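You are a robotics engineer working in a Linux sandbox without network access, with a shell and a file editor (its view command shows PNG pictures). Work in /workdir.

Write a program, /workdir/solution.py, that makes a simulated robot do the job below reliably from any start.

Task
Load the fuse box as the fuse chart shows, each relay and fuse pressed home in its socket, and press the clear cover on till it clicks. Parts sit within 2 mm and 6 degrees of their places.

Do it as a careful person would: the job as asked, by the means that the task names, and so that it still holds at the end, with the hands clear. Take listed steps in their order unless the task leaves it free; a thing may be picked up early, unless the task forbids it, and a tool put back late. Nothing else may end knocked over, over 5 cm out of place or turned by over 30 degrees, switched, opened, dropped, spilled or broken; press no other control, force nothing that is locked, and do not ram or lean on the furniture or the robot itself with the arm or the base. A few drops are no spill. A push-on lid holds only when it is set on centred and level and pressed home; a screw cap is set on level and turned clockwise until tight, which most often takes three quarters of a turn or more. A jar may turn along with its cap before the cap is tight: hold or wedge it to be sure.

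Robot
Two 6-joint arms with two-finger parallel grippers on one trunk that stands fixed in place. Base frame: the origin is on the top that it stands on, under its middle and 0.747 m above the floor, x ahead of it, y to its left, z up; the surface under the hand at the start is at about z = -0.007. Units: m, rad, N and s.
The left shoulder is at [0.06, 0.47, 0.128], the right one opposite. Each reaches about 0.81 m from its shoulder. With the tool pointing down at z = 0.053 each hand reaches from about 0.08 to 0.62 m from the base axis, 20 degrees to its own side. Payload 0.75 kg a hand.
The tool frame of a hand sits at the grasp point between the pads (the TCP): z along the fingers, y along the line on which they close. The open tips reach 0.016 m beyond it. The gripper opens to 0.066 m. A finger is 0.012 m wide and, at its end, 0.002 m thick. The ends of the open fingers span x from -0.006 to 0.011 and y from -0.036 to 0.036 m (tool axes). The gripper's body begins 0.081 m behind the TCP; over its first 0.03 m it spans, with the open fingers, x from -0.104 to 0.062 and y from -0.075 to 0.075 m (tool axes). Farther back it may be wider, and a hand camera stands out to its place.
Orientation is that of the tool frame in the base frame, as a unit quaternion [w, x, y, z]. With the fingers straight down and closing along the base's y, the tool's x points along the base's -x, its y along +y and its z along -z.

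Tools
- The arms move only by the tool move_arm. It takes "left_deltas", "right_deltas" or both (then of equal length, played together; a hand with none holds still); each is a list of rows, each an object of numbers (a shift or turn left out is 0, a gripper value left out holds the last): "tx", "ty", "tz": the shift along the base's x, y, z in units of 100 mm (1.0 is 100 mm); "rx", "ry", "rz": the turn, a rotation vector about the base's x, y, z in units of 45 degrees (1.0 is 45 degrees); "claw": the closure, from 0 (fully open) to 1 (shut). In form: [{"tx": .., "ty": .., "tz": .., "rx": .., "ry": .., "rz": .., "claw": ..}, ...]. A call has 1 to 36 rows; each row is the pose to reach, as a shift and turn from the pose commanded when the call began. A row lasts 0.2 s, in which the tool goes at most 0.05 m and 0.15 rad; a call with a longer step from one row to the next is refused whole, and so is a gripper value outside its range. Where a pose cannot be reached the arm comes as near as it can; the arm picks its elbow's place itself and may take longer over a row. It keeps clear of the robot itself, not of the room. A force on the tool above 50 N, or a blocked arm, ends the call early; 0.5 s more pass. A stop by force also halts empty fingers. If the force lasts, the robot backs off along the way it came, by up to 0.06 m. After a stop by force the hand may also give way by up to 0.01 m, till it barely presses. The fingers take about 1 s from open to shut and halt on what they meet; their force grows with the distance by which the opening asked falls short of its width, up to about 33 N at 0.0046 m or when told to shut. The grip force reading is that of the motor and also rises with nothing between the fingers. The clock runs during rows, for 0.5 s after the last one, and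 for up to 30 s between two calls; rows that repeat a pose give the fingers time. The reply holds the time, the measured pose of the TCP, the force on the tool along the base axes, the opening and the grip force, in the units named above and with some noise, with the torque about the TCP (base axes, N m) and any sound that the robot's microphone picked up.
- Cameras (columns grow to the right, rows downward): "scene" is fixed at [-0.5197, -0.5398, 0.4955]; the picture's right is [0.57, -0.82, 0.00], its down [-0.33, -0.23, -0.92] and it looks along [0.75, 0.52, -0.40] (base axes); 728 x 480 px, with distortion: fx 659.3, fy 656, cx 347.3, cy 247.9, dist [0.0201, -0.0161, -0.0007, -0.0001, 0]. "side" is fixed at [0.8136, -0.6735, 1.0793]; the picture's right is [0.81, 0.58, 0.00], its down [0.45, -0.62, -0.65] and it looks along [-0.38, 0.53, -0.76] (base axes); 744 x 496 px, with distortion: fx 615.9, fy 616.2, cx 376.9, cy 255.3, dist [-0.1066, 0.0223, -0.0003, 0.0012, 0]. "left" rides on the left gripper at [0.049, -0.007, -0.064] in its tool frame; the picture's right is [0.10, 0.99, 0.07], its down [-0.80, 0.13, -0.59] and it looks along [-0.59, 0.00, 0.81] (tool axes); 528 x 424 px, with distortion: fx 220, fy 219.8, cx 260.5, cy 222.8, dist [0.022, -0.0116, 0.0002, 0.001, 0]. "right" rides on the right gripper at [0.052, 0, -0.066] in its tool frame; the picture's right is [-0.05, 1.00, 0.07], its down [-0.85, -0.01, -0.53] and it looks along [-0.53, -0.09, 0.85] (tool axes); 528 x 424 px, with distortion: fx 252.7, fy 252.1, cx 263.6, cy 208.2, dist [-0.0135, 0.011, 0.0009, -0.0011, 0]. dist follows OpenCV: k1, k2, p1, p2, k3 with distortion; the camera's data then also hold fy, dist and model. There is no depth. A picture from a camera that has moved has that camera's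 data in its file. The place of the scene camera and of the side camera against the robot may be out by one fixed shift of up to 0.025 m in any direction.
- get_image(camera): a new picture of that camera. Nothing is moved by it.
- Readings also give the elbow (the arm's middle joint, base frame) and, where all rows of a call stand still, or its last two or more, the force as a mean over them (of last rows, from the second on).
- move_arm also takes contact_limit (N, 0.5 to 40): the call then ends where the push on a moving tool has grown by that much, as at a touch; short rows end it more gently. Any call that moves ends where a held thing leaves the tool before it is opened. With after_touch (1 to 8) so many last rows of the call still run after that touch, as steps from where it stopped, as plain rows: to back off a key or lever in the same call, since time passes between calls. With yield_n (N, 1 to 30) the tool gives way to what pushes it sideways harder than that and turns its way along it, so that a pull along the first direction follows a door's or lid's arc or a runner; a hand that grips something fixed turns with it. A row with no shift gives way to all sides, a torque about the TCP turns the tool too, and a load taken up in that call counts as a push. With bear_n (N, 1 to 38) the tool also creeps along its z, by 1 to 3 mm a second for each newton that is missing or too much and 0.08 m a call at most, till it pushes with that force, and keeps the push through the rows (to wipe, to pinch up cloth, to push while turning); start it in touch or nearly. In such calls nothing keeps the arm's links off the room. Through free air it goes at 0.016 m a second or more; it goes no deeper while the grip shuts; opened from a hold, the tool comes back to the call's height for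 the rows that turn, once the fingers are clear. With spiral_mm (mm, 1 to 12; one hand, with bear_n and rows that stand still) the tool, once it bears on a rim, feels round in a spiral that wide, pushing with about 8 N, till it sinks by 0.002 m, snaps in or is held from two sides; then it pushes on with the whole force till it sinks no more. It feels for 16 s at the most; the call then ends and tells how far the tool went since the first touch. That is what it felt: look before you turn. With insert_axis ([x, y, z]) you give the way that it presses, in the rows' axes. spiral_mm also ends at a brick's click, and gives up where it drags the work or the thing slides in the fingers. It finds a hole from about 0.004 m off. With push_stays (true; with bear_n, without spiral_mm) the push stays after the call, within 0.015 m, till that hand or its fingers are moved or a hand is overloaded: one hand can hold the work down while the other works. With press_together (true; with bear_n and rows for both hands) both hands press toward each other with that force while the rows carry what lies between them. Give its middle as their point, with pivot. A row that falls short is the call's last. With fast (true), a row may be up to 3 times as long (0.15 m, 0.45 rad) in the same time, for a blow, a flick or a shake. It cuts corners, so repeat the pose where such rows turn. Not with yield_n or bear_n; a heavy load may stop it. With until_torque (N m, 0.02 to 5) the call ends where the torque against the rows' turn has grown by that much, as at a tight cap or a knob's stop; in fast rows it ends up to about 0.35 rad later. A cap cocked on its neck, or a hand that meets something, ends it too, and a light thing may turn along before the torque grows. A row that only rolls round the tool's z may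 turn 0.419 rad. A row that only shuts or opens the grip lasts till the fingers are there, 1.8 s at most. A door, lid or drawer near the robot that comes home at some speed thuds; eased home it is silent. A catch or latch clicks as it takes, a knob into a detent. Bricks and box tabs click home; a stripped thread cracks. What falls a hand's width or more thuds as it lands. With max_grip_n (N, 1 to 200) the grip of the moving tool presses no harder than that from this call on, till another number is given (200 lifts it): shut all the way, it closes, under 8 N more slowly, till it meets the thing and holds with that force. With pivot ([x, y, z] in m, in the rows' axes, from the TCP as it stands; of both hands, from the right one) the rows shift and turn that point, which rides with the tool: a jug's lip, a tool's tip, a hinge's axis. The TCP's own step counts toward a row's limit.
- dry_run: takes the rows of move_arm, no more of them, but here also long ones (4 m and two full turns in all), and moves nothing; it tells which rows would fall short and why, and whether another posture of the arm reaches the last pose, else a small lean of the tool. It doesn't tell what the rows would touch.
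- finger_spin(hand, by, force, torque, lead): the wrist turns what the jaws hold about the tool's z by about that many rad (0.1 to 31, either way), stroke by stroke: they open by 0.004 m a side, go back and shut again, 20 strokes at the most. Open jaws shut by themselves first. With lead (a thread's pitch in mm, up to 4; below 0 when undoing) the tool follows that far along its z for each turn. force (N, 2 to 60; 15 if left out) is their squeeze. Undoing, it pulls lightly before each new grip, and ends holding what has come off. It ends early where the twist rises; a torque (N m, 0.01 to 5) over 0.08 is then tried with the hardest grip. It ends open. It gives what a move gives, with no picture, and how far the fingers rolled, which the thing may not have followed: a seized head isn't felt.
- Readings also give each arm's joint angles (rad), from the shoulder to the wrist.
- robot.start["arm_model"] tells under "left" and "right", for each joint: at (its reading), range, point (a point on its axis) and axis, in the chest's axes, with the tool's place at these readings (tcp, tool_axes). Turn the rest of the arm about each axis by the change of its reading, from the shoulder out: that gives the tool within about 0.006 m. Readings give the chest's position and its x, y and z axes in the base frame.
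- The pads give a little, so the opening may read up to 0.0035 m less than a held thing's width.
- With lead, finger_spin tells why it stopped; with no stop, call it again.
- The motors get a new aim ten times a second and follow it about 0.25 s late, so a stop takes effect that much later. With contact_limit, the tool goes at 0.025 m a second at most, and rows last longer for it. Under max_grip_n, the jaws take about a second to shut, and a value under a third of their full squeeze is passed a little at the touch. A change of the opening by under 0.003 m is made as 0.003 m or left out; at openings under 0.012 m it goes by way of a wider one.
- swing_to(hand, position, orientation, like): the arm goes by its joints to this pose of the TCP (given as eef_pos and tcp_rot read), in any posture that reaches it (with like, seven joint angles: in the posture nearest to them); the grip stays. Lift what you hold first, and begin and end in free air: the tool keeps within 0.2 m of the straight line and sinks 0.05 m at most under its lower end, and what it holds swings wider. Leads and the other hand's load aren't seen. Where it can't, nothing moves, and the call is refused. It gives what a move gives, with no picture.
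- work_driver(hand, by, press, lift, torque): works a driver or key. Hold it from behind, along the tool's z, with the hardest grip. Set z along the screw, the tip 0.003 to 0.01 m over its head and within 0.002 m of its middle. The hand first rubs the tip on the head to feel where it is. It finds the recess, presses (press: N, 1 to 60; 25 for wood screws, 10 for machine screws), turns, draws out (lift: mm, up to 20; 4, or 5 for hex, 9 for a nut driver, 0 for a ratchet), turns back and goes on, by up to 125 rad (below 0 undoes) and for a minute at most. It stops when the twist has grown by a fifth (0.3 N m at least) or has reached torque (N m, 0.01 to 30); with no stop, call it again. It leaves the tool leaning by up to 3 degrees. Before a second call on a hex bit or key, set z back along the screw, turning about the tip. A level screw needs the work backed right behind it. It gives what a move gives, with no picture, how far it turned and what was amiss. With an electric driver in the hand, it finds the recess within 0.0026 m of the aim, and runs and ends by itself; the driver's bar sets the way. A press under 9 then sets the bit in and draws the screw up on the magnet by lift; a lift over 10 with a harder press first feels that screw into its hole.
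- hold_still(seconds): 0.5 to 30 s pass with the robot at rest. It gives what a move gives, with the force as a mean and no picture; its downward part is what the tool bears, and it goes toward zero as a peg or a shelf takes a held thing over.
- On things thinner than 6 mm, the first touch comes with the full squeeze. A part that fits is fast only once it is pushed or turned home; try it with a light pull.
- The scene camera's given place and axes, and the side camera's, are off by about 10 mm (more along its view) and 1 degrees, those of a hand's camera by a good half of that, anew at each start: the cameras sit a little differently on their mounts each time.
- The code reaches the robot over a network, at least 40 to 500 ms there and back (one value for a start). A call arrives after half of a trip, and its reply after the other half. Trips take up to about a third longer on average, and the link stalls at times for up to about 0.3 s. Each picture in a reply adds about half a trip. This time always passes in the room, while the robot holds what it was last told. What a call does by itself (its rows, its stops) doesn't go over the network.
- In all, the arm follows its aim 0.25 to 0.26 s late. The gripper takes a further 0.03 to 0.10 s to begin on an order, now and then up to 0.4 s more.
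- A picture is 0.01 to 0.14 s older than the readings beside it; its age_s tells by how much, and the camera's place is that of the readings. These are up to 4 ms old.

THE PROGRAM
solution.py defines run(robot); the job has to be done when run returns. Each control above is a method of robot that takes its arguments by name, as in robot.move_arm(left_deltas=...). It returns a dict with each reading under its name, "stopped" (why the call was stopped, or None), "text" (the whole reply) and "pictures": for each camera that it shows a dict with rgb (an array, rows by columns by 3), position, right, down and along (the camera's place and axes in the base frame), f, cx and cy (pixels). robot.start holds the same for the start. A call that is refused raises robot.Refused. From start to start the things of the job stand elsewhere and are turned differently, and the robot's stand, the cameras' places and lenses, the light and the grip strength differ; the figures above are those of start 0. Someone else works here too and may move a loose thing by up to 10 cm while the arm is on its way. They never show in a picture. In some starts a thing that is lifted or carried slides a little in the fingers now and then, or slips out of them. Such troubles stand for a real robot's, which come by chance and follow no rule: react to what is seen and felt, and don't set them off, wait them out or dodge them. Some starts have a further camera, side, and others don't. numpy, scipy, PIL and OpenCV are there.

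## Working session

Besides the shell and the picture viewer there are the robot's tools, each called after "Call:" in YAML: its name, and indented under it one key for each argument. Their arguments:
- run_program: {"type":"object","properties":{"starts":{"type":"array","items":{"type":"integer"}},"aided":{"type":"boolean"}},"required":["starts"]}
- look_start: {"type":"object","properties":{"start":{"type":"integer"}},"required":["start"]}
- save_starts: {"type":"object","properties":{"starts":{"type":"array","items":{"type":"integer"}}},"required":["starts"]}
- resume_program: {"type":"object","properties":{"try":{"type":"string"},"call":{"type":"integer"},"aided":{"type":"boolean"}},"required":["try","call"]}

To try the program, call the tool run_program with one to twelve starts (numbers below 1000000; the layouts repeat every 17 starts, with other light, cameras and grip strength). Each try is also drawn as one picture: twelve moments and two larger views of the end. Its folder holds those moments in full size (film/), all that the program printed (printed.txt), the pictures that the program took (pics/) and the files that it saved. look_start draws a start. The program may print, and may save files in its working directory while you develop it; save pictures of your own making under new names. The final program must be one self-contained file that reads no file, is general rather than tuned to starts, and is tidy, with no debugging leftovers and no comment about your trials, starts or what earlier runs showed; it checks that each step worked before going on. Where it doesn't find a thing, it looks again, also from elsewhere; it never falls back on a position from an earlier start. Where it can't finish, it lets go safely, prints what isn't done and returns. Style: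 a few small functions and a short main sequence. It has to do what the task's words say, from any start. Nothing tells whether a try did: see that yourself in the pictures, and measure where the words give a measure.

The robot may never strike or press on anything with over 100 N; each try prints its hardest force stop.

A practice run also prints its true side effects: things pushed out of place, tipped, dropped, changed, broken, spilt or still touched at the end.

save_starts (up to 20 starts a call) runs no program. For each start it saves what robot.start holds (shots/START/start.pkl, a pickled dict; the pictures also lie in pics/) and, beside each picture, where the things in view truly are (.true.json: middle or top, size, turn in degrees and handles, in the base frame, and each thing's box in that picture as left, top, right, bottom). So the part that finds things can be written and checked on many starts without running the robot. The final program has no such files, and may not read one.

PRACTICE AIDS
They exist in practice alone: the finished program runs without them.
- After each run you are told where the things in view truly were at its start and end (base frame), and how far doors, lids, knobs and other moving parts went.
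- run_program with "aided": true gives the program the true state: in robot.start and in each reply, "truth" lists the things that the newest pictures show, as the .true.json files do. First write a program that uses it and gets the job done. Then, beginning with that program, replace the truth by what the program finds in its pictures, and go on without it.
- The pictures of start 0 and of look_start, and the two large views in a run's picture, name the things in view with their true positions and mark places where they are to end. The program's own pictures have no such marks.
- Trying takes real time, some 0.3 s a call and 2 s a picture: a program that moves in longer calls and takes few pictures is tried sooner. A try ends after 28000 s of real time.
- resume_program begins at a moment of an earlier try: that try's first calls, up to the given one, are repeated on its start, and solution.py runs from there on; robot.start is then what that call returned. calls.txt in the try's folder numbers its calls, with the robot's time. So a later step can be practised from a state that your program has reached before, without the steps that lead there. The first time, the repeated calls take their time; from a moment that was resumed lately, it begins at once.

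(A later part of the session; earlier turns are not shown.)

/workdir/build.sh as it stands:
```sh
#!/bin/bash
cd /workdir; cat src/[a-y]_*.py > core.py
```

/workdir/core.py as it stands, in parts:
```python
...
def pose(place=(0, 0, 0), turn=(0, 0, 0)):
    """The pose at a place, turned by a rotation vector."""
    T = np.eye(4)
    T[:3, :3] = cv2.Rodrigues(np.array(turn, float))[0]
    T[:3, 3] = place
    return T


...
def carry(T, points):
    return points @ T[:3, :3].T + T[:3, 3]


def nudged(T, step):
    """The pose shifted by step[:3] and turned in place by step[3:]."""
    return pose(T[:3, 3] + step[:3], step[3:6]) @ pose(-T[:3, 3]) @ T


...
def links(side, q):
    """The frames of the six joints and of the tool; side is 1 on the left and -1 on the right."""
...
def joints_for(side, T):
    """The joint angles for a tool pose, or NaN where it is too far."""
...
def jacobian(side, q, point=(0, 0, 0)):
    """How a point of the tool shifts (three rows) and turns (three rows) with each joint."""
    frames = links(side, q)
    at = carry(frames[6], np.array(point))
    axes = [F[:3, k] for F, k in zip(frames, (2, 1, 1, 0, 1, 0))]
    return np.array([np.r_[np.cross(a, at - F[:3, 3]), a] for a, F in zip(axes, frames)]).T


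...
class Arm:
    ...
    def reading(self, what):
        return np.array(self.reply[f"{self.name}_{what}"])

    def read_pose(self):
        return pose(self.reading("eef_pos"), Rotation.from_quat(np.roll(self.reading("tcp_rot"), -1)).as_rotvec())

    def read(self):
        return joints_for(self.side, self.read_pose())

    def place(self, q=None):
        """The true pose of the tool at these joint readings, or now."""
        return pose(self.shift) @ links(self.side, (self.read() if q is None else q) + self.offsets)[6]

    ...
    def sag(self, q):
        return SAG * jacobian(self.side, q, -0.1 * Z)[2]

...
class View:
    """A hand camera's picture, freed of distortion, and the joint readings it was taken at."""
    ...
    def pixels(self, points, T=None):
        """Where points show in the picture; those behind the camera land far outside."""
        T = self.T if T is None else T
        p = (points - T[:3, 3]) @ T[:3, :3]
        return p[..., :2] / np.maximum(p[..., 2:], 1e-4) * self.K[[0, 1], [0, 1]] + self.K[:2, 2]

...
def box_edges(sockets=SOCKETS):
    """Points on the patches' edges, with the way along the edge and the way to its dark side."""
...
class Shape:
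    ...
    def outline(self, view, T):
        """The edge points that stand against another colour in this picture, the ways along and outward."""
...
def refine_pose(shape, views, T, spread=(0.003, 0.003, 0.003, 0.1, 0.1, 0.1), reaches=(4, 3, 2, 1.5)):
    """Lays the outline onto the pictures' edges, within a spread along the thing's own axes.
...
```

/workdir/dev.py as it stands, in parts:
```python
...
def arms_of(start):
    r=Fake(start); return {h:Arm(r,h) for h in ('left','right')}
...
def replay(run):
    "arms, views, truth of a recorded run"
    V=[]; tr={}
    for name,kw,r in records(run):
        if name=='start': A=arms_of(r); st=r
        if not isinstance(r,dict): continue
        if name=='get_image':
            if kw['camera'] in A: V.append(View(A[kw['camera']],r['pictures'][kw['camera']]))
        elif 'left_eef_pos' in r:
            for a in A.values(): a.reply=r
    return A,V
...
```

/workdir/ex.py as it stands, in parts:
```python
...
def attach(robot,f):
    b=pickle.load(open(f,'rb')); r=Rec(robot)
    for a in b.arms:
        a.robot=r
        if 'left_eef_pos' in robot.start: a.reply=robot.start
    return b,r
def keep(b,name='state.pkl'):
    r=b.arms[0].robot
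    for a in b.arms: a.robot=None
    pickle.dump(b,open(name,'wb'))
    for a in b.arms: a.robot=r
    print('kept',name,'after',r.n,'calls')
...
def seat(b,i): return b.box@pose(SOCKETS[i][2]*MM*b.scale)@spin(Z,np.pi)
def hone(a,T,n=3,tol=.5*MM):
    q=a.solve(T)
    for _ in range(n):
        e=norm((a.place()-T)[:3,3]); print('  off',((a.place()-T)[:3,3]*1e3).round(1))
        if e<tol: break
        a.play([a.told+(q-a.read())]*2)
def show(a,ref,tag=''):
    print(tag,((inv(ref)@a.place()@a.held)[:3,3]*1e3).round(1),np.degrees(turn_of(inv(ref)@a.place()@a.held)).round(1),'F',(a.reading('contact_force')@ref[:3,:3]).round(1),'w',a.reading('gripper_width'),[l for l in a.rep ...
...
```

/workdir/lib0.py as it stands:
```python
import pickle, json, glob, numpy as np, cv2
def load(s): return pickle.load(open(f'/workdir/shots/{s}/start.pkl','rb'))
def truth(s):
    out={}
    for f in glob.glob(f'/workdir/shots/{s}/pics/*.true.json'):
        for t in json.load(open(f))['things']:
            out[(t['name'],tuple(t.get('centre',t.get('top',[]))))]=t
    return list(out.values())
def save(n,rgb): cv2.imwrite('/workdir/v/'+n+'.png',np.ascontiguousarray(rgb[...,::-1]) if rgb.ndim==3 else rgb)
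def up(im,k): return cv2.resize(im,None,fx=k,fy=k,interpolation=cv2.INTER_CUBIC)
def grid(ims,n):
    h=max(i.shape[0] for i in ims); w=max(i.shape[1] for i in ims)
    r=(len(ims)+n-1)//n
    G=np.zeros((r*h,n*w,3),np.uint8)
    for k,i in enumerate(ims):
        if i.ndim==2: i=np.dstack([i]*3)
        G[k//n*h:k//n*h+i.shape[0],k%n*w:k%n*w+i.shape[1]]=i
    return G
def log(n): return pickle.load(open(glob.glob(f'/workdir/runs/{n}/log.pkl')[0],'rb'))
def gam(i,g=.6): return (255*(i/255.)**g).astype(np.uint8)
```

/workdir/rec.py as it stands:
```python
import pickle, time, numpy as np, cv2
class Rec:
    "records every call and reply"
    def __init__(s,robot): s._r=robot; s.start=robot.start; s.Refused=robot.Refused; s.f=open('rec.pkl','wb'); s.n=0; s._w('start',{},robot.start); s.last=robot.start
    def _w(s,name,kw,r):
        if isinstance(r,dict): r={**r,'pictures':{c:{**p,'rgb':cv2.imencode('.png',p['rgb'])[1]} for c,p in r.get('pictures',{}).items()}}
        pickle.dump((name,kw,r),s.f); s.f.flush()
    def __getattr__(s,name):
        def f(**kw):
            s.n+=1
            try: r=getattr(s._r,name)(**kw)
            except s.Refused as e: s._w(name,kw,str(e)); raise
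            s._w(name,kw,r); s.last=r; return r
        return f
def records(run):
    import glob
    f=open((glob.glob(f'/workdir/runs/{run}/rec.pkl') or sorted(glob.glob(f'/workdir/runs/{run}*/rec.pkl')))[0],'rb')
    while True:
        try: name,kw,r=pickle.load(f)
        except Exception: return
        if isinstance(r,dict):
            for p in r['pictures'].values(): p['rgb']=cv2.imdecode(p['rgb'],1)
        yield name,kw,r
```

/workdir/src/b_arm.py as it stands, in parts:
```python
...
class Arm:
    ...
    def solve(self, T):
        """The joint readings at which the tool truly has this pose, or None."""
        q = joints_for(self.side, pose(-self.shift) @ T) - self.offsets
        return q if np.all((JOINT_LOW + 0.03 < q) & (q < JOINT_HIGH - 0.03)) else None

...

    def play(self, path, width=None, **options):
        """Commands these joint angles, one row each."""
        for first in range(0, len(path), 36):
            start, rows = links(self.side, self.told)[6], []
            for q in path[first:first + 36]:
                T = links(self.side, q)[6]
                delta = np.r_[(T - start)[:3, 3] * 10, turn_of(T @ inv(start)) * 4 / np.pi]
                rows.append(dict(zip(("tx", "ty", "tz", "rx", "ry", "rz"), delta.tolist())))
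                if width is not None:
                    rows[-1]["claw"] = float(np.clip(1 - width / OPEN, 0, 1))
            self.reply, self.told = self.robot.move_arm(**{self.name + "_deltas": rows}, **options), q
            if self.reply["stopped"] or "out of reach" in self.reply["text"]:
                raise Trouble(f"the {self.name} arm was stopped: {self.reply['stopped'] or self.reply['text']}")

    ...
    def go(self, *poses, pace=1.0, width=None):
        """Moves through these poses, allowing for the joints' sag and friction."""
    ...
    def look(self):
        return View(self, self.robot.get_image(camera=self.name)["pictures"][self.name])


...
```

Call:
resume_program:
  try: "008_start8"
  call: 77
  aided: true

```text
start 8: the program ran to its end; ended at 143 s after 24 calls; force stops 0; side effects: fb large7 is still touched; picture: runs/009_start8/film.png
truly, at the start (base frame, m): fuse box middle [0.309, 0.024, 0.02], turned -93.0 degrees; power relay middle [0.458, 0.352, 0.009], turned 20.0 degrees; micro relay middle [0.335, 0.194, 0.016], turned 93.0 degrees; power relay middle [0.482, 0.142, 0.009], turned -82.0 degrees; micro relay middle [0.412, 0.125, 0.005], turned -144.0 degrees; power relay middle [0.479, -0.083, 0.009], turned -167.0 degrees; large blade fuse middle [0.236, 0.212, 0.012], turned 144.0 degrees; large blade fuse middle [0.135, 0.214, 0.002], turned 118.0 degrees; large blade fuse middle [0.465, 0.224, 0.002], turned 176.0 degrees; large blade fuse middle [0.415, 0.472, 0.002], turned 119.0 degrees; large blade fuse middle [0.456, 0.0, 0.002], turned 123.0 degrees; small blade fuse middle [0.164, -0.296, 0.0], turned 21.0 degrees; small blade fuse middle [0.447, -0.147, 0.0], turned 122.0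 degrees; small blade fuse middle [0.403, 0.009, 0.0], turned -118.0 degrees; small blade fuse middle [0.429, -0.08, 0.0], turned -47.0 degrees; small blade fuse middle [0.217, -0.125, 0.006], turned 41.0 degrees
truly, at the end (base frame, m): fuse box middle [0.309, 0.024, 0.02], turned -93.0 degrees; power relay middle [0.458, 0.352, 0.009], turned 20.0 degrees; micro relay middle [0.335, 0.194, 0.016], turned 93.0 degrees; power relay middle [0.482, 0.142, 0.009], turned -82.0 degrees; micro relay middle [0.412, 0.125, 0.005], turned -144.0 degrees; power relay middle [0.479, -0.083, 0.009], turned -167.0 degrees; large blade fuse middle [0.236, 0.212, 0.012], turned 144.0 degrees; large blade fuse middle [0.135, 0.214, 0.002], turned 118.0 degrees; large blade fuse middle [0.31, 0.023, 0.066], turned 87.0 degrees; large blade fuse middle [0.415, 0.472, 0.002], turned 119.0 degrees; large blade fuse middle [0.456, 0.0, 0.002], turned 123.0 degrees; small blade fuse middle [0.164, -0.296, 0.0], turned 21.0 degrees; small blade fuse middle [0.447, -0.147, 0.0], turned 122.0 degrees; small blade fuse middle [0.403, 0.009, 0.0], turned -118.0 degrees; small blade fuse middle [0.429, -0.08, 0.0], turned -47.0 degrees; small blade fuse middle [0.217, -0.125, 0.006], turned 41.0 degrees
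17.7]
  off [-2.   1.3 -0.7]
  off [ 0.3  3.5 -3.6]
 [ 0.7 -1.1 18.2] [ 0.2 -0.   0. ] F [10.1  1.4  0.5] w 0.03 []
kept state.pkl after 24 calls
[{'name': 'fuse box', 'centre': [0.309, 0.024, 0.02], 'size': [0.267, 0.151, 0.047], 'yaw': -93.0, 'tilt': 0, 'foot_top_z': [-0.003, 0.044]}, {'name': 'power relay', 'centre': [0.458, 0.352, 0.009], 'size': [0.03, 0.024, 0.041], 'yaw': 20.0, 'tilt': 90, 'foot_top_z': [-0.003, 0.021]}, {'name': 'micro relay', 'centre': [0.335, 0.194, 0.016], 'size': [0.025, 0.017, 0.04], 'yaw': 93.0, 'tilt': 90, 'foot_top_z': [0.008, 0.024]}, {'name': 'power relay', 'centre': [0.482, 0.142, 0.009], 'size': [0.03, 0.024, 0.041], 'yaw': -82.0, 'tilt': 90, 'foot_top_z': [-0.003, 0.021]}, {'name': 'micro relay', 'centre': [0.412, 0.125, 0.005], 'size': [0.025, 0.017, 0.04], 'yaw': -144.0, 'tilt': 90, 'foot_top_z': [-0.003, 0.014]}, {'name': 'power relay', 'centre': [0.479, -0.083, 0.009], 'size': [0.03, 0.024, 0.041], 'yaw': -167.0, 'tilt': 90, 'foot_top_z': [-0.003, 0.021]}, {'name': 'large blade fuse', 'centre': [0.236, 0.212, 0.012], 'size': [0.031, 0.01, 0.037], 'yaw': 144.0, 'tilt': 90, 'foot_top_z': [0.008, 0.017]}, {'name': 'large blade fuse', 'centre': [0.135, 0.214, 0.002], 'size': [0.031, 0.01, 0.037], 'yaw': 118.0, 'tilt': 90, 'foot_top_z': [-0.003, 0.007]}, {'name': 'large blade fuse', 'centre': [0.31, 0.023, 0.066], 'size': [0.031, 0.01, 0.037], 'yaw': 87.0, 'tilt': 0, 'foot_top_z': [0.048, 0.085]}, {'name': 'large blade fuse', 'centre': [0.415, 0.472, 0.002], 'size': [0.031, 0.01, 0.037], 'yaw': 119.0, 'tilt': 90, 'foot_top_z': [-0.003, 0.007]}, {'name': 'large blade fuse', 'centre': [0.456, 0.0, 0.002], 'size': [0.031, 0.01, 0.037], 'yaw': 123.0, 'tilt': 90, 'foot_top_z': [-0.003, 0.007]}, {'name': 'small blade fuse', 'centre': [0.164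, -0.296, 0.0], 'size': [0.02, 0.006, 0.021], 'yaw': 21.0, 'tilt': 90, 'foot_top_z': [-0.003, 0.002]}, {'name': 'small blade fuse', 'centre': [0.447, -0.147, 0.0], 'size': [0.02, 0.006, 0.021], 'yaw': 122.0, 'tilt': 90, 'foot_top_z': [-0.003, 0.002]}, {'name': 'small blade fuse', 'centre': [0.403, 0.009, 0.0], 'size': [0.02, 0.006, 0.021], 'yaw': -118.0, 'tilt': 90, 'foot_top_z': [-0.003, 0.002]}, {'name': 'small blade fuse', 'centre': [0.429, -0.08, 0.0], 'size': [0.02, 0.006, 0.021], 'yaw': -47.0, 'tilt': 90, 'foot_top_z': [-0.003, 0.002]}, {'name': 'small blade fuse', 'centre': [0.217, -0.125, 0.006], 'size': [0.02, 0.006, 0.021], 'yaw': 41.0, 'tilt': 68, 'foot_top_z': [-0.006, 0.017]}]
```

```bash
cd /workdir && cut -c1-200 runs/009_start8/printed.txt; tail -3 runs/009_start8/calls.txt; cat > pv.py <<'EOF'
"pv.py run first last cols zoom: contact sheet of a run's pictures"
from dev import *
run=sys.argv[1]; P=[p['rgb'] for n,kw,r in records(run) if n=='get_image' for p in r['pictures'].values()]
print(len(P)); idx=eval('list(range(len(P)))[%s]'%sys.argv[2]) if ':' in sys.argv[2] else eval('[%s]'%sys.argv[2])
k=float(sys.argv[4]) if len(sys.argv)>4 else 1
ims=[cv2.putText(up(lib0.gam(P[i],.8),k),str(i),(5,20),0,.7,(255,255,0),2) for i in idx]
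save('p',grid(ims,int(sys.argv[3])))
EOF
python pv.py 009_start8 2: 3
```

```text
fit 0.7981737541538025 [-0.1 -0.3  0.6] [0.0135 0.9998 0.0173] 0.9403964702456926
  off [-1.4 -0.9  8.9]
  off [ 0.3  1.4 -0.9]
  off [0.4 1.4 1.2]
  off [1.4 1.4 1.8]
  off [1.4 1.5 0.3]
F [-5.   3.3  4.4] width 0.03 0.031458936481370416 32.5
in hand 0.2777777777777778 [ 0.6 -0.2 -0.7] [ 1.5  0.1 -0.1]
  off [-1.1 -1.7 17.7]
  off [-2.   1.3 -0.7]
  off [ 0.3  3.5 -3.6]
 [ 0.7 -1.1 18.2] [ 0.2 -0.   0. ] F [10.1  1.4  0.5] w 0.03 []
kept state.pkl after 24 calls
[{'name': 'fuse box', 'centre': [0.309, 0.024, 0.02], 'size': [0.267, 0.151, 0.047], 'yaw': -93.0, 'tilt': 0, 'foot_top_z': [-0.003, 0.044]}, {'name': 'power relay', 'centre': [0.458, 0.352, 0.009], '
99 139.2 s get_image
100 143.0 s move_arm
101 143.2 s get_image
8
```

View /workdir/v/p.png

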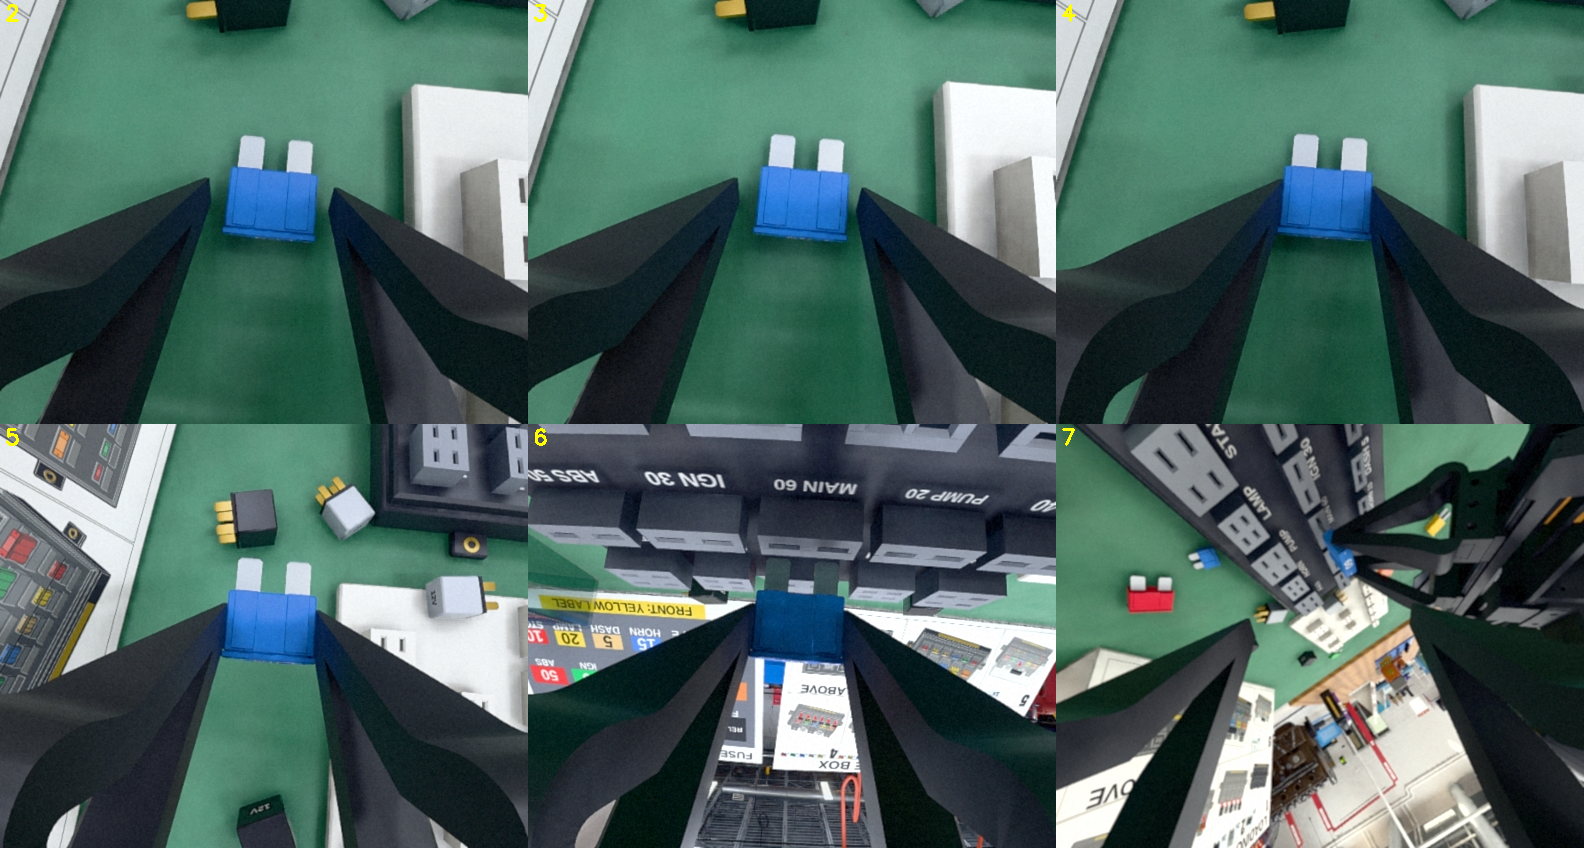

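```bash
cd /workdir && export OMP_NUM_THREADS=1 && cat > lag.py <<'EOF'
from dev import *
def lags(run,b=None,show=True):
    out=[]
    for n,(name,kw,r) in enumerate(records(run)):
        if name=='start':
            A=arms_of(r) if b is None else {a.name:a for a in b.arms}; T={h:links(a.side,a.told)[6] for h,a in A.items()}; last={h:a.told for h,a in A.items()}
        if name=='move_arm':
            for h,a in A.items():
                a.reply=r
                if h+'_deltas' in kw:
                    d=kw[h+'_deltas'][-1]; T[h]=nudged(T[h],np.r_[[d[k]/10 for k in('tx','ty','tz')],[d[k]*np.pi/4 for k in ('rx','ry','rz')]])
                    q=joints_for(a.side,T[h]); rd=a.read()
                    if show: print(n,h[0],len(kw[h+'_deltas']),r['time'],'step',np.int32((q-last[h])*1e3),'lag',np.int32(np.rint((q-rd)*1e3)),'sag',np.int32(a.sag(rd)*1e3)[1:5],((T[h]-a.read_pose())[:3,3]*1e3).round(1),a.reading('contact_force')); last[h]=q
if __name__=='__main__':
    lags(sys.argv[1],pickle.load(open(sys.argv[2],'rb')) if len(sys.argv)>2 else None)
EOF
python lag.py 008_start8 | head -21; python lag.py 009_start8 b8.pkl
```

```text
1 r 11 2.9 step [-1054  -746  1015     0  -318 -1051] lag [ 12  -2  16 -21 -20  10] sag [-7 -9  0  0] [ 0.5 -1.8 -4.4] [4.4 1.3 2.5]
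2 l 11 5.7 step [-494  143 -109    0  115  906] lag [-10   8  -9  18  -4   7] sag [-17  -9   0   0] [-0.3 -2.9 -1.4] [-1.6 11.7 -3.9]
4 l 5 7.7 step [ 356  316 -553    3  234   -5] lag [-10   7  -7  17  -6   0] sag [-19  -8   0   0] [-0.6 -3.2 -2.3] [-8.4 14.4 -7.2]
6 l 6 10.0 step [ 427   37  -59 -232 -243  111] lag [ -9 -50  92  19 -56  19] sag [-20  -9  -2   0] [-1.7 -1.3  0.6] [-11.1   6.8  -3.7]
8 l 4 11.8 step [ 163 -334  536  147  -98  -50] lag [ -6 -27  24  18 -20  -9] sag [-18  -9   0   0] [-1.6  1.7  5.3] [14.  -6.2  4.4]
10 l 5 13.8 step [-355 -315  496   85  -30  -66] lag [-16 -15  14  16 -11 -13] sag [-14  -9   0   0] [-3.2 -0.5  1.3] [ 6.3 -6.1  2.8]
12 l 5 15.7 step [-479 -268  331    0  -60    1] lag [-18 -10  23  19 -20 -10] sag [-11  -9   0   0] [-1.9  1.5 -4. ] [ 3.3 -7.3  2.5]
14 l 7 18.0 step [695 -42 109  12 114 -30] lag [-12  -3  25  14 -22 -12] sag [-10  -8   0   1] [-1.6  0.9 -6.4] [ 5.7 -5.   2. ]
16 l 4 19.9 step [ 393   50 -106  -19 -115   41] lag [-13  11  -1  17 -15  -9] sag [-11  -9   0   0] [ 4.  -1.1 -3.3] [-5.9  1.  -2.7]
18 l 5 21.9 step [-256  325 -382  276  -94 -312] lag [ -9  15 -18  18  -1 -17] sag [-15  -9   2   0] [ 4.9 -2.8  0.1] [-7.   4.7 -3.8]
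20 l 9 24.6 step [-475  396 -849 -512  377 -596] lag [ -1  10 -29  -8  17  -3] sag [-18  -9  -2   0] [-1.2 -1.   3. ] [-6.4  8.5 -5.3]
22 l 26 32.9 step [-234 -278  726  383 -560 3223] lag [ -5 -46  51   2 -65   4] sag [-17 -10   1   0] [-2.2 -0.6  7.2] [  5.  -10.6   2.9]
24 l 9 35.6 step [ -118  -391   560   253  -471 -1214] lag [-20 -19  32  54 -43 -61] sag [-14 -11   2  -1] [-2.  -1.1  2.2] [ 3.6 -8.3  2.5]
26 l 11 38.8 step [  481   847 -1389  -785  1087  -100] lag [ -5 -81 147  38 -91  41] sag [-20  -8  -3   0] [0.4 0.5 0.5] [-7.   6.9 -2.4]
28 l 9 41.6 step [ -328   -39    34   507   -45 -1059] lag [ -9 -25   7  18  -5 -10] sag [-20  -9   0   0] [-1.8  0.9 11.6] [ 2.6 -6.5  0.1]
30 l 8 44.3 step [   77  -885  1354  -117 -1037    51] lag [ -6  -7   7  26 -13 -22] sag [-13 -11   0  -1] [1.4 0.7 1.6] [ 2.9 -7.3  2.6]
32 l 7 46.7 step [-287  683 -946  403  810 -623] lag [ -4  15 -26  13  14 -11] sag [-18  -9   3   0] [ 0.8 -2.4  1.2] [-3.  14.3 -5.3]
34 l 9 49.4 step [ 418  178 -250 -586  129 -513] lag [  0  12 -28  -7  15  -1] sag [-20  -9  -1   0] [-0.  -2.   2.1] [-9.5 13.5 -5.5]
36 l 8 52.0 step [ 110 -983 1276 -205 -892 -356] lag [ 16  -4   8 -35  -2  30] sag [-12 -11  -2  -1] [0.4 1.  0.4] [ 4.6 -6.2  3.2]
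38 l 7 54.4 step [-146  604 -771  251  551 -853] lag [  8  -6  11 -28 -22  12] sag [-17 -10  -1   0] [ 0.  -2.5  0.4] [-5.6  8.4 -4.6]
40 l 13 58.0 step [ 960 -842  961  137    7 2351] lag [ -9   4  21  20 -21 -12] sag [-7 -9  0  0] [ 0.2  2.1 -7.1] [ 4.7 -1.1  3. ]
1 l 10 111.2 step [-606  754 -386  165 -682 -159] lag [ -9  14 -20  26   2 -23] sag [-16 -10   0   0] [ 4.5 -3.9  0.8] [-4.4  3.7 -0.9]
3 l 9 114.0 step [  153   631 -1048  -361  1026   861] lag [ -6  -1  -9  19 -12   5] sag [-20  -8  -2   0] [ 3.6 -1.6  1.3] [-15.1   7.   -2.2]
5 l 24 119.9 step [  225  -386  1072  -758  -843 -1844] lag [ 10  33 -22 -25  23  34] sag [-16  -8  -5   0] [ 3.6 -0.9 -5.3] [ 2.4 -0.4  3.4]
6 l 3 121.2 step [  3  36  -6 -23 -21  42] lag [ 13  26 -28 -23  17  32] sag [-16  -7  -5   0] [ 8.   0.2 -1.3] [-3.6 -0.2  2. ]
7 l 2 122.3 step [  8  32 -13 -15  14  28] lag [  9  26 -33 -16  21  28] sag [-16  -7  -5   0] [ 7.7 -1.  -0.5] [-8.2  1.1  2.2]
8 l 2 123.3 step [-3  0 -4  6  3 -4] lag [  5  25 -37 -11  23  23] sag [-16  -7  -5   0] [ 7.2 -2.4  0.3] [-6.2  2.   1.5]
10 l 2 124.7 step [-3  3 -3  2  0  0] lag [  2  29 -36 -13  24  26] sag [-16  -7  -5   0] [ 5.8 -3.8 -1.6] [-7.   1.3  2.3]
11 l 2 125.8 step [-3  4  0 -1  0  2] lag [ -3  28 -33 -12  20  21] sag [-16  -7  -5   0] [ 4.4 -5.2 -2. ] [-8.5  4.   4.1]
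12 l 2 126.8 step [-4 -1  3  0 -3 -4] lag [ -7  26 -29 -14  17  19] sag [-16  -7  -5   0] [ 2.9 -6.7 -2.2] [-5.   3.3  4.4]
14 l 1 128.2 step [0 0 0 0 0 0] lag [ -3  26 -27 -13  21  20] sag [-16  -7  -5   0] [ 2.4 -5.2 -2.4] [-3.5  1.9  3.4]
16 l 6 130.3 step [   2 -210  -40  110  111 -224] lag [  1  -1 -23 -19  10  22] sag [-16  -9  -5   0] [ 5.2 -3.8  9.7] [ 0.5  0.  -5.5]
18 l 21 135.5 step [-1139   102  -107  1822   -44  -478] lag [ 6 10 -9 -6  2  0] sag [-17  -9   6   0] [ 2.4 -0.1 -2.9] [ 0.  -2.3  3.6]
19 l 2 136.7 step [  5  31   4  -4 -10 -18] lag [ 11  17 -27 -20  11  15] sag [-17  -9   6   0] [ 4.4 -1.3 -2.2] [-0.5  0.8  2.4]
20 l 2 137.8 step [  4   6 -18 -13   8  14] lag [  7  18 -38 -16  14  12] sag [-17  -9   6   0] [ 4.  -4.8  1.4] [-2.1  9.8  0.6]
21 l 2 138.9 step [ -3   0 -11   4   3  -2] lag [  3  18 -39 -12  17   6] sag [-17  -9   6   0] [ 2.7 -5.4  1.8] [-1.  10.2  0.5]
23 r 15 143.0 step [ 726  873 -616  784 -391 -728] lag [  7   2   3 -14 -22   5] sag [-17 -10   6   0] [ 1.5  1.6 -3.4] [0.7 0.8 4.2]
```

```bash
cd /workdir && python - <<'EOF'
import re
s=open('src/b_arm.py').read()
s=s.replace('''    def play(self''','''    def reset(self):
        """Tells the arm outright to stay where it is, so that later rows start from a known command."""
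        self.told = self.read() + self.sag(self.read())
        T = links(self.side, self.told)[6]
        self.reply = self.robot.swing_to(hand=self.name, position=T[:3, 3].tolist(), like=self.reading("joint angles").tolist(),
                                         orientation=np.roll(Rotation.from_matrix(T[:3, :3]).as_quat(), 1).tolist())

    def play(self''')
open('src/b_arm.py','w').write(s)
EOF
./build.sh; cat > solution.py <<'EOF'
import sys; sys.path.insert(0,'/workdir')
from ex import *
def run(robot):
    b,r=attach(robot,'/workdir/runs/009_start8/state.pkl'); a,o=b.arms; i=7; p=b.parts[i]
    a.reset(); print(a.reply['text'][:300])
    S=seat(b,i)@pose(Z*p.blade); at=lambda z,x=0,y=0: S@pose((x,y,z))@inv(a.held)
    a.go(at(.02)); show(a,S); a.go(at(.004),pace=.15); show(a,S); hone(a,at(.003)); show(a,S); a.look(); keep(b)
    q=a.told; d=a.solve(at(0))-a.solve(at(.001))
    for k in range(3,25,3):
        a.play([q+d*k]); show(a,S,k)
    a.look(); o.look(); keep(b,'state2.pkl')
EOF
```

```text
(no output)
```

Call:
resume_program:
  try: "009_start8"
  call: 101
  aided: true

```text
start 8: the program ran to its end; ended at 158 s after 17 calls; force stops 0; side effects: fb large7 is still touched; picture: runs/010_start8/film.png
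truly, at the start (base frame, m): fuse box middle [0.309, 0.024, 0.02], turned -93.0 degrees; power relay middle [0.458, 0.352, 0.009], turned 20.0 degrees; micro relay middle [0.335, 0.194, 0.016], turned 93.0 degrees; power relay middle [0.482, 0.142, 0.009], turned -82.0 degrees; micro relay middle [0.412, 0.125, 0.005], turned -144.0 degrees; power relay middle [0.479, -0.083, 0.009], turned -167.0 degrees; large blade fuse middle [0.236, 0.212, 0.012], turned 144.0 degrees; large blade fuse middle [0.135, 0.214, 0.002], turned 118.0 degrees; large blade fuse middle [0.465, 0.224, 0.002], turned 176.0 degrees; large blade fuse middle [0.415, 0.472, 0.002], turned 119.0 degrees; large blade fuse middle [0.456, 0.0, 0.002], turned 123.0 degrees; small blade fuse middle [0.164, -0.296, 0.0], turned 21.0 degrees; small blade fuse middle [0.447, -0.147, 0.0], turned 122.0 degrees; small blade fuse middle [0.403, 0.009, 0.0], turned -118.0 degrees; small blade fuse middle [0.429, -0.08, 0.0], turned -47.0 degrees; small blade fuse middle [0.217, -0.125, 0.006], turned 41.0 degrees
truly, at the end (base frame, m): fuse box middle [0.311, 0.019, 0.02], turned -93.0 degrees; power relay middle [0.458, 0.352, 0.009], turned 20.0 degrees; micro relay middle [0.335, 0.194, 0.016], turned 93.0 degrees; power relay middle [0.482, 0.142, 0.009], turned -82.0 degrees; micro relay middle [0.412, 0.125, 0.005], turned -144.0 degrees; power relay middle [0.479, -0.083, 0.009], turned -167.0 degrees; large blade fuse middle [0.236, 0.212, 0.012], turned 144.0 degrees; large blade fuse middle [0.135, 0.214, 0.002], turned 118.0 degrees; large blade fuse middle [0.311, 0.018, 0.055], turned 87.0 degrees; large blade fuse middle [0.415, 0.472, 0.002], turned 119.0 degrees; large blade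 fuse middle [0.456, 0.0, 0.002], turned 123.0 degrees; small blade fuse middle [0.164, -0.296, 0.0], turned 21.0 degrees; small blade fuse middle [0.447, -0.147, 0.0], turned 122.0 degrees; small blade fuse middle [0.403, 0.009, 0.0], turned -118.0 degrees; small blade fuse middle [0.429, -0.08, 0.0], turned -47.0 degrees; small blade fuse middle [0.217, -0.125, 0.006], turned 41.0 degrees
time: 144.1
left_eef_pos: [0.3006, 0.0207, 0.0839]
left_tcp_rot: [0.397, 0.033, 0.917, -0.006]
left_contact_force: [-1.7, 6.2, -0.2]
left_wrist_torque: [-0.09, 0.01, -0.08]
left_gripper_width: 0.03
left_gripper_force: 32.9
left_joint angles: [1.36, 0.475, 0.0, 1.607, -0.948, 1.047, 1.784]
left_elbow
 [ 1.2 -0.5 18. ] [ 0.3 -0.3 -0. ] F [ 0.5  0.2 -4.6] w 0.03 []
 [-0.1 -1.3  4.7] [-0.3  0.2 -0.1] F [-1.  -0.4  3.7] w 0.03 []
  off [ 1.2 -0.   1.7]
  off [-0.1  0.7 -1.8]
  off [-0.2  1.4 -2.2]
 [0.9 0.2 1.7] [-0.1 -0.3 -0. ] F [7.4 1.3 1.7] w 0.03 []
kept state.pkl after 7 calls
3 [0.7 0.1 0.6] [-0.1 -0.3  0. ] F [4.7 1.1 2. ] w 0.03 []
6 [ 0.4 -0.3  0. ] [-0.3 -0.3  0.1] F [5.4 1.4 4.6] w 0.03 []
9 [-0.3 -0.9 -0. ] [-0.6 -0.2  0.1] F [5.7 2.6 8. ] w 0.03 []
12 [-1.2 -1.3 -0.2] [-0.7  0.1 -0.1] F [1.5 2.5 8.7] w 0.03 []
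15 [-2.1 -1.6 -0.6] [-1.   0.2  0. ] F [ 2.7  2.5 10.4] w 0.03 []
18 [-2.6 -1.7 -1.6] [-1.3  0.4 -0.1] F [ 5.6  3.6 12.2] w 0.03 []
21 [-3.4 -2.4 -6.3] [-1.2  0.5 -0.1] F [2.  1.5 9.6] w 0.03 []
24 [-3.2 -2.3 -7. ] [-1.2  0.5  0. ] F [ 3.5  2.9 13.2] w 0.03 []
kept state2.pkl after 17 calls
```

```bash
cd /workdir && export OMP_NUM_THREADS=1 && cat > lag.py <<'EOF'
from dev import *
def lags(run,b=None,show=True):
    out=[]
    for n,(name,kw,r) in enumerate(records(run)):
        if name=='start':
            A=arms_of(r) if b is None else {a.name:a for a in b.arms}; T={h:links(a.side,a.told)[6] for h,a in A.items()}; last={h:a.told for h,a in A.items()}
        if name=='swing_to' and isinstance(r,dict): T[kw['hand']]=pose(kw['position'],Rotation.from_quat(np.roll(kw['orientation'],-1)).as_rotvec())
        if name=='move_arm' and isinstance(r,dict):
            for h,a in A.items():
                a.reply=r
                if h+'_deltas' in kw:
                    d=kw[h+'_deltas'][-1]; T[h]=nudged(T[h],np.r_[[d.get(k,0)/10 for k in('tx','ty','tz')],[d.get(k,0)*np.pi/4 for k in ('rx','ry','rz')]])
                    q=joints_for(a.side,T[h]); rd=a.read(); tau=-jacobian(a.side,rd).T@np.r_[a.reading('contact_force'),a.reading('wrist_torque')]
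                    out.append((h,q,rd,a.sag(rd),tau))
                    if show: print(n,h[0],len(kw[h+'_deltas']),r['time'],'step',np.int32((q-last[h])*1e3),'lag',np.int32(np.rint((q-rd-a.sag(rd))*1e3)),tau.round(2)); last[h]=q
    return out
if __name__=='__main__':
    lags(sys.argv[1],pickle.load(open(sys.argv[2],'rb')) if len(sys.argv)>2 else None)
EOF
python lag.py 010_start8 b8.pkl; python - <<'EOF'
from lag import *
for run in ('006_start0','007_start0','007_start1','005_start1'):
    o=lags(run,show=False)
    for h in ('left','right'):
        d=[x for x in o if x[0]==h]
        if len(d)<10: continue
        L=np.array([x[1]-x[2]-x[3] for x in d]); t=np.array([x[4] for x in d]); ok=np.isfinite(L).all(1)&(abs(L).max(1)<.05); L=L[ok];t=t[ok]
        print(run,h,len(L),[(np.polyfit(L[:,j],t[:,j],1).round(2).tolist(),round(np.corrcoef(L[:,j],t[:,j])[0,1],2)) for j in range(6)])
EOF
python pv.py 010_start8 0: 3
```

```text
2 l 2 145.2 step [-1370   934  -555   935  -424 -1756] lag [ -6 -14  -9   0   5   1] [ 0.07 -2.14 -1.42  0.55  0.18  0.02]
3 l 6 147.1 step [  0  49  31  27 -31 -51] lag [-4 13  5 -3  0 -2] [-0.02  1.76  1.31 -0.52 -0.07 -0.02]
4 l 2 148.2 step [-1  2 -1 -5  1  1] lag [-6 13  1  0  4  3] [-0.77  1.46  0.72 -0.3  -0.27  0.1 ]
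5 l 2 149.2 step [-1  0 -3  2  3  4] lag [-6 10 -1  4  2  1] [-1.06  0.61 -0.77  0.03 -0.85  0.03]
6 l 2 150.3 step [ 0 -2 -2  4 -2 -2] lag [-5  8 -3  1  0  2] [-1.24  0.57 -1.53  0.3  -1.29  0.03]
8 l 1 151.5 step [ 0  4  2  3 -4 -7] lag [-5 10  0  3 -3 -3] [-0.77  0.65 -0.87  0.13 -1.02 -0.03]
9 l 1 152.4 step [ 0  4  2  3 -4 -7] lag [-5 13  4  4 -9 -6] [-0.78  1.93 -0.29 -0.05 -1.15 -0.01]
10 l 1 153.2 step [ 0  4  2  3 -4 -7] lag [ -4  15   7  -1 -13  -6] [-0.39  3.4   0.39 -0.32 -1.45 -0.09]
11 l 1 154.1 step [ 0  4  2  3 -4 -7] lag [ -4  20   8  -2 -11  -7] [ 0.53  3.9   1.73 -0.65 -0.8  -0.08]
12 l 1 155.0 step [ 0  4  2  3 -4 -7] lag [ -3  21  15  -3 -18  -9] [ 0.28  4.69  1.91 -0.83 -1.07 -0.1 ]
13 l 1 155.8 step [ 0  4  2  3 -4 -7] lag [ -2  24  14  -8 -19  -6] [ 0.11  5.53  1.68 -0.77 -1.51 -0.06]
14 l 1 156.7 step [ 0  4  2  3 -4 -7] lag [ -3  20  16  -9 -14  -4] [-0.05  4.38  1.94 -0.85 -0.99 -0.05]
15 l 1 157.6 step [ 0  4  2  3 -4 -7] lag [ -3  24  18  -6 -18  -8] [ 0.32  6.13  2.57 -1.05 -1.17 -0.07]
006_start0 left 223 [([140.9, -0.33], np.float64(0.58)), ([62.88, -0.54], np.float64(0.73)), ([144.89, 0.05], np.float64(0.44)), ([-0.84, 0.23], np.float64(-0.01)), ([140.13, -0.14], np.float64(0.4)), ([0.0, 0.01], np.float64(0.0))]
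007_start0 left 90 [([-90.3, -0.29], np.float64(-0.64)), ([47.85, -0.02], np.float64(0.3)), ([149.75, -0.1], np.float64(0.87)), ([-9.18, -0.03], np.float64(-0.04)), ([-88.08, -0.05], np.float64(-0.19)), ([1.86, 0.0], np.float64(0.1))]
007_start1 left 90 [([-76.65, -0.33], np.float64(-0.54)), ([68.01, -0.08], np.float64(0.49)), ([187.5, 0.04], np.float64(0.8)), ([3.51, -0.0], np.float64(0.02)), ([21.46, -0.23], np.float64(0.05)), ([2.24, 0.01], np.float64(0.12))]
005_start1 left 30 [([120.87, -0.04], np.float64(0.62)), ([119.61, 0.03], np.float64(0.79)), ([84.81, 0.01], np.float64(0.45)), ([-8.18, -0.16], np.float64(-0.07)), ([37.01, -0.02], np.float64(0.19)), ([4.69, -0.01], np.float64(0.48))]
3
```

View /workdir/v/p.png

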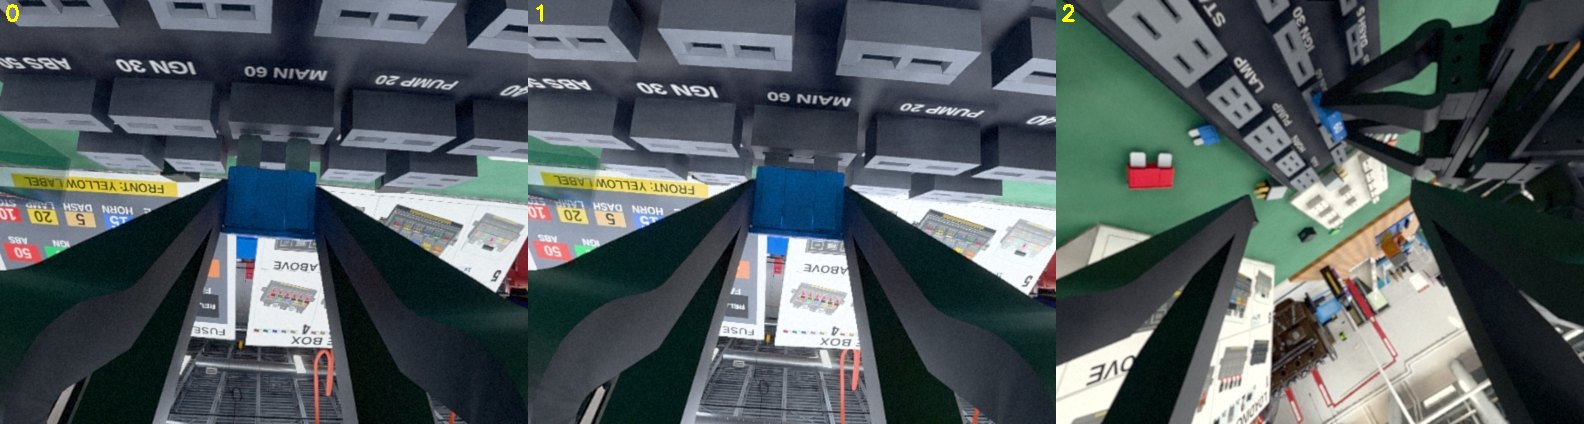

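```bash
cd /workdir && export OMP_NUM_THREADS=1 && cat >> dev.py <<'EOF'
def views_of(run,b):
    "views of a recorded run with the calibrated arms of a bench"
    A={a.name:a for a in b.arms}; V=[]
    for n,(name,kw,r) in enumerate(records(run)):
        if not isinstance(r,dict): continue
        if name=='get_image' and kw['camera'] in A: V.append(View(A[kw['camera']],r['pictures'][kw['camera']])); V[-1].n=n
        elif 'left_eef_pos' in r:
            for a in A.values(): a.reply=r
    return V
def overlay(v,pts,u,n=(160,120),k=5,g=.7):
    n=np.array(n); im=up(cv2.getRectSubPix(lib0.gam(v.rgb,g),tuple(n.tolist()),tuple(np.clip(u,0,np.array(v.size)-1).tolist())),k)
    for P,c in zip(pts,((255,0,255),(255,255,0),(0,255,255))):
        for p in v.pixels(P): cv2.circle(im,tuple(np.int32(np.clip((p-u+n/2)*k-.5,-1e4,1e4).round()).tolist()),1,c,-1)
    return im
EOF
python - <<'EOF'
from ex import *
b=pickle.load(open('runs/009_start8/state.pkl','rb')); a=b.arms[0]; p=b.parts[7]
V=views_of('009_start8',b); V2=views_of('010_start8',b); ims=[]
T,sh=refine_pose(p,V[:4],p.T); print(sh,(T-p.T)[:3,3]*1e3,T[2],(T[2,3]-b.table-p.size[1]/2)*1e3)
for v in V[:2]: ims.append(overlay(v,[p.outline(v,T)[0]],v.pixels(T[:3,3]),(80,60),8))
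v=V[3]; ims.append(overlay(v,[p.outline(v,T)[0]],v.pixels(T[:3,3])+(0,15),k=4))
for v in (V[5],V[6],V2[0]):
    T=a.place(v.q)@a.held; ims.append(overlay(v,[p.outline(v,T)[0],carry(b.box,box_edges()[0]*b.scale)],v.pixels(T[:3,3])+(0,15 if v is V[5] else -40),*(((160,120),4) if v is V[5] else ((320,240),2))))
save('p',grid(ims,3))
EOF
```

```text
0.5217391304347826 [-0.0834  0.2147 -0.2094] [-0.009   0.9986 -0.0528  0.0027] 0.7310434428327659
```

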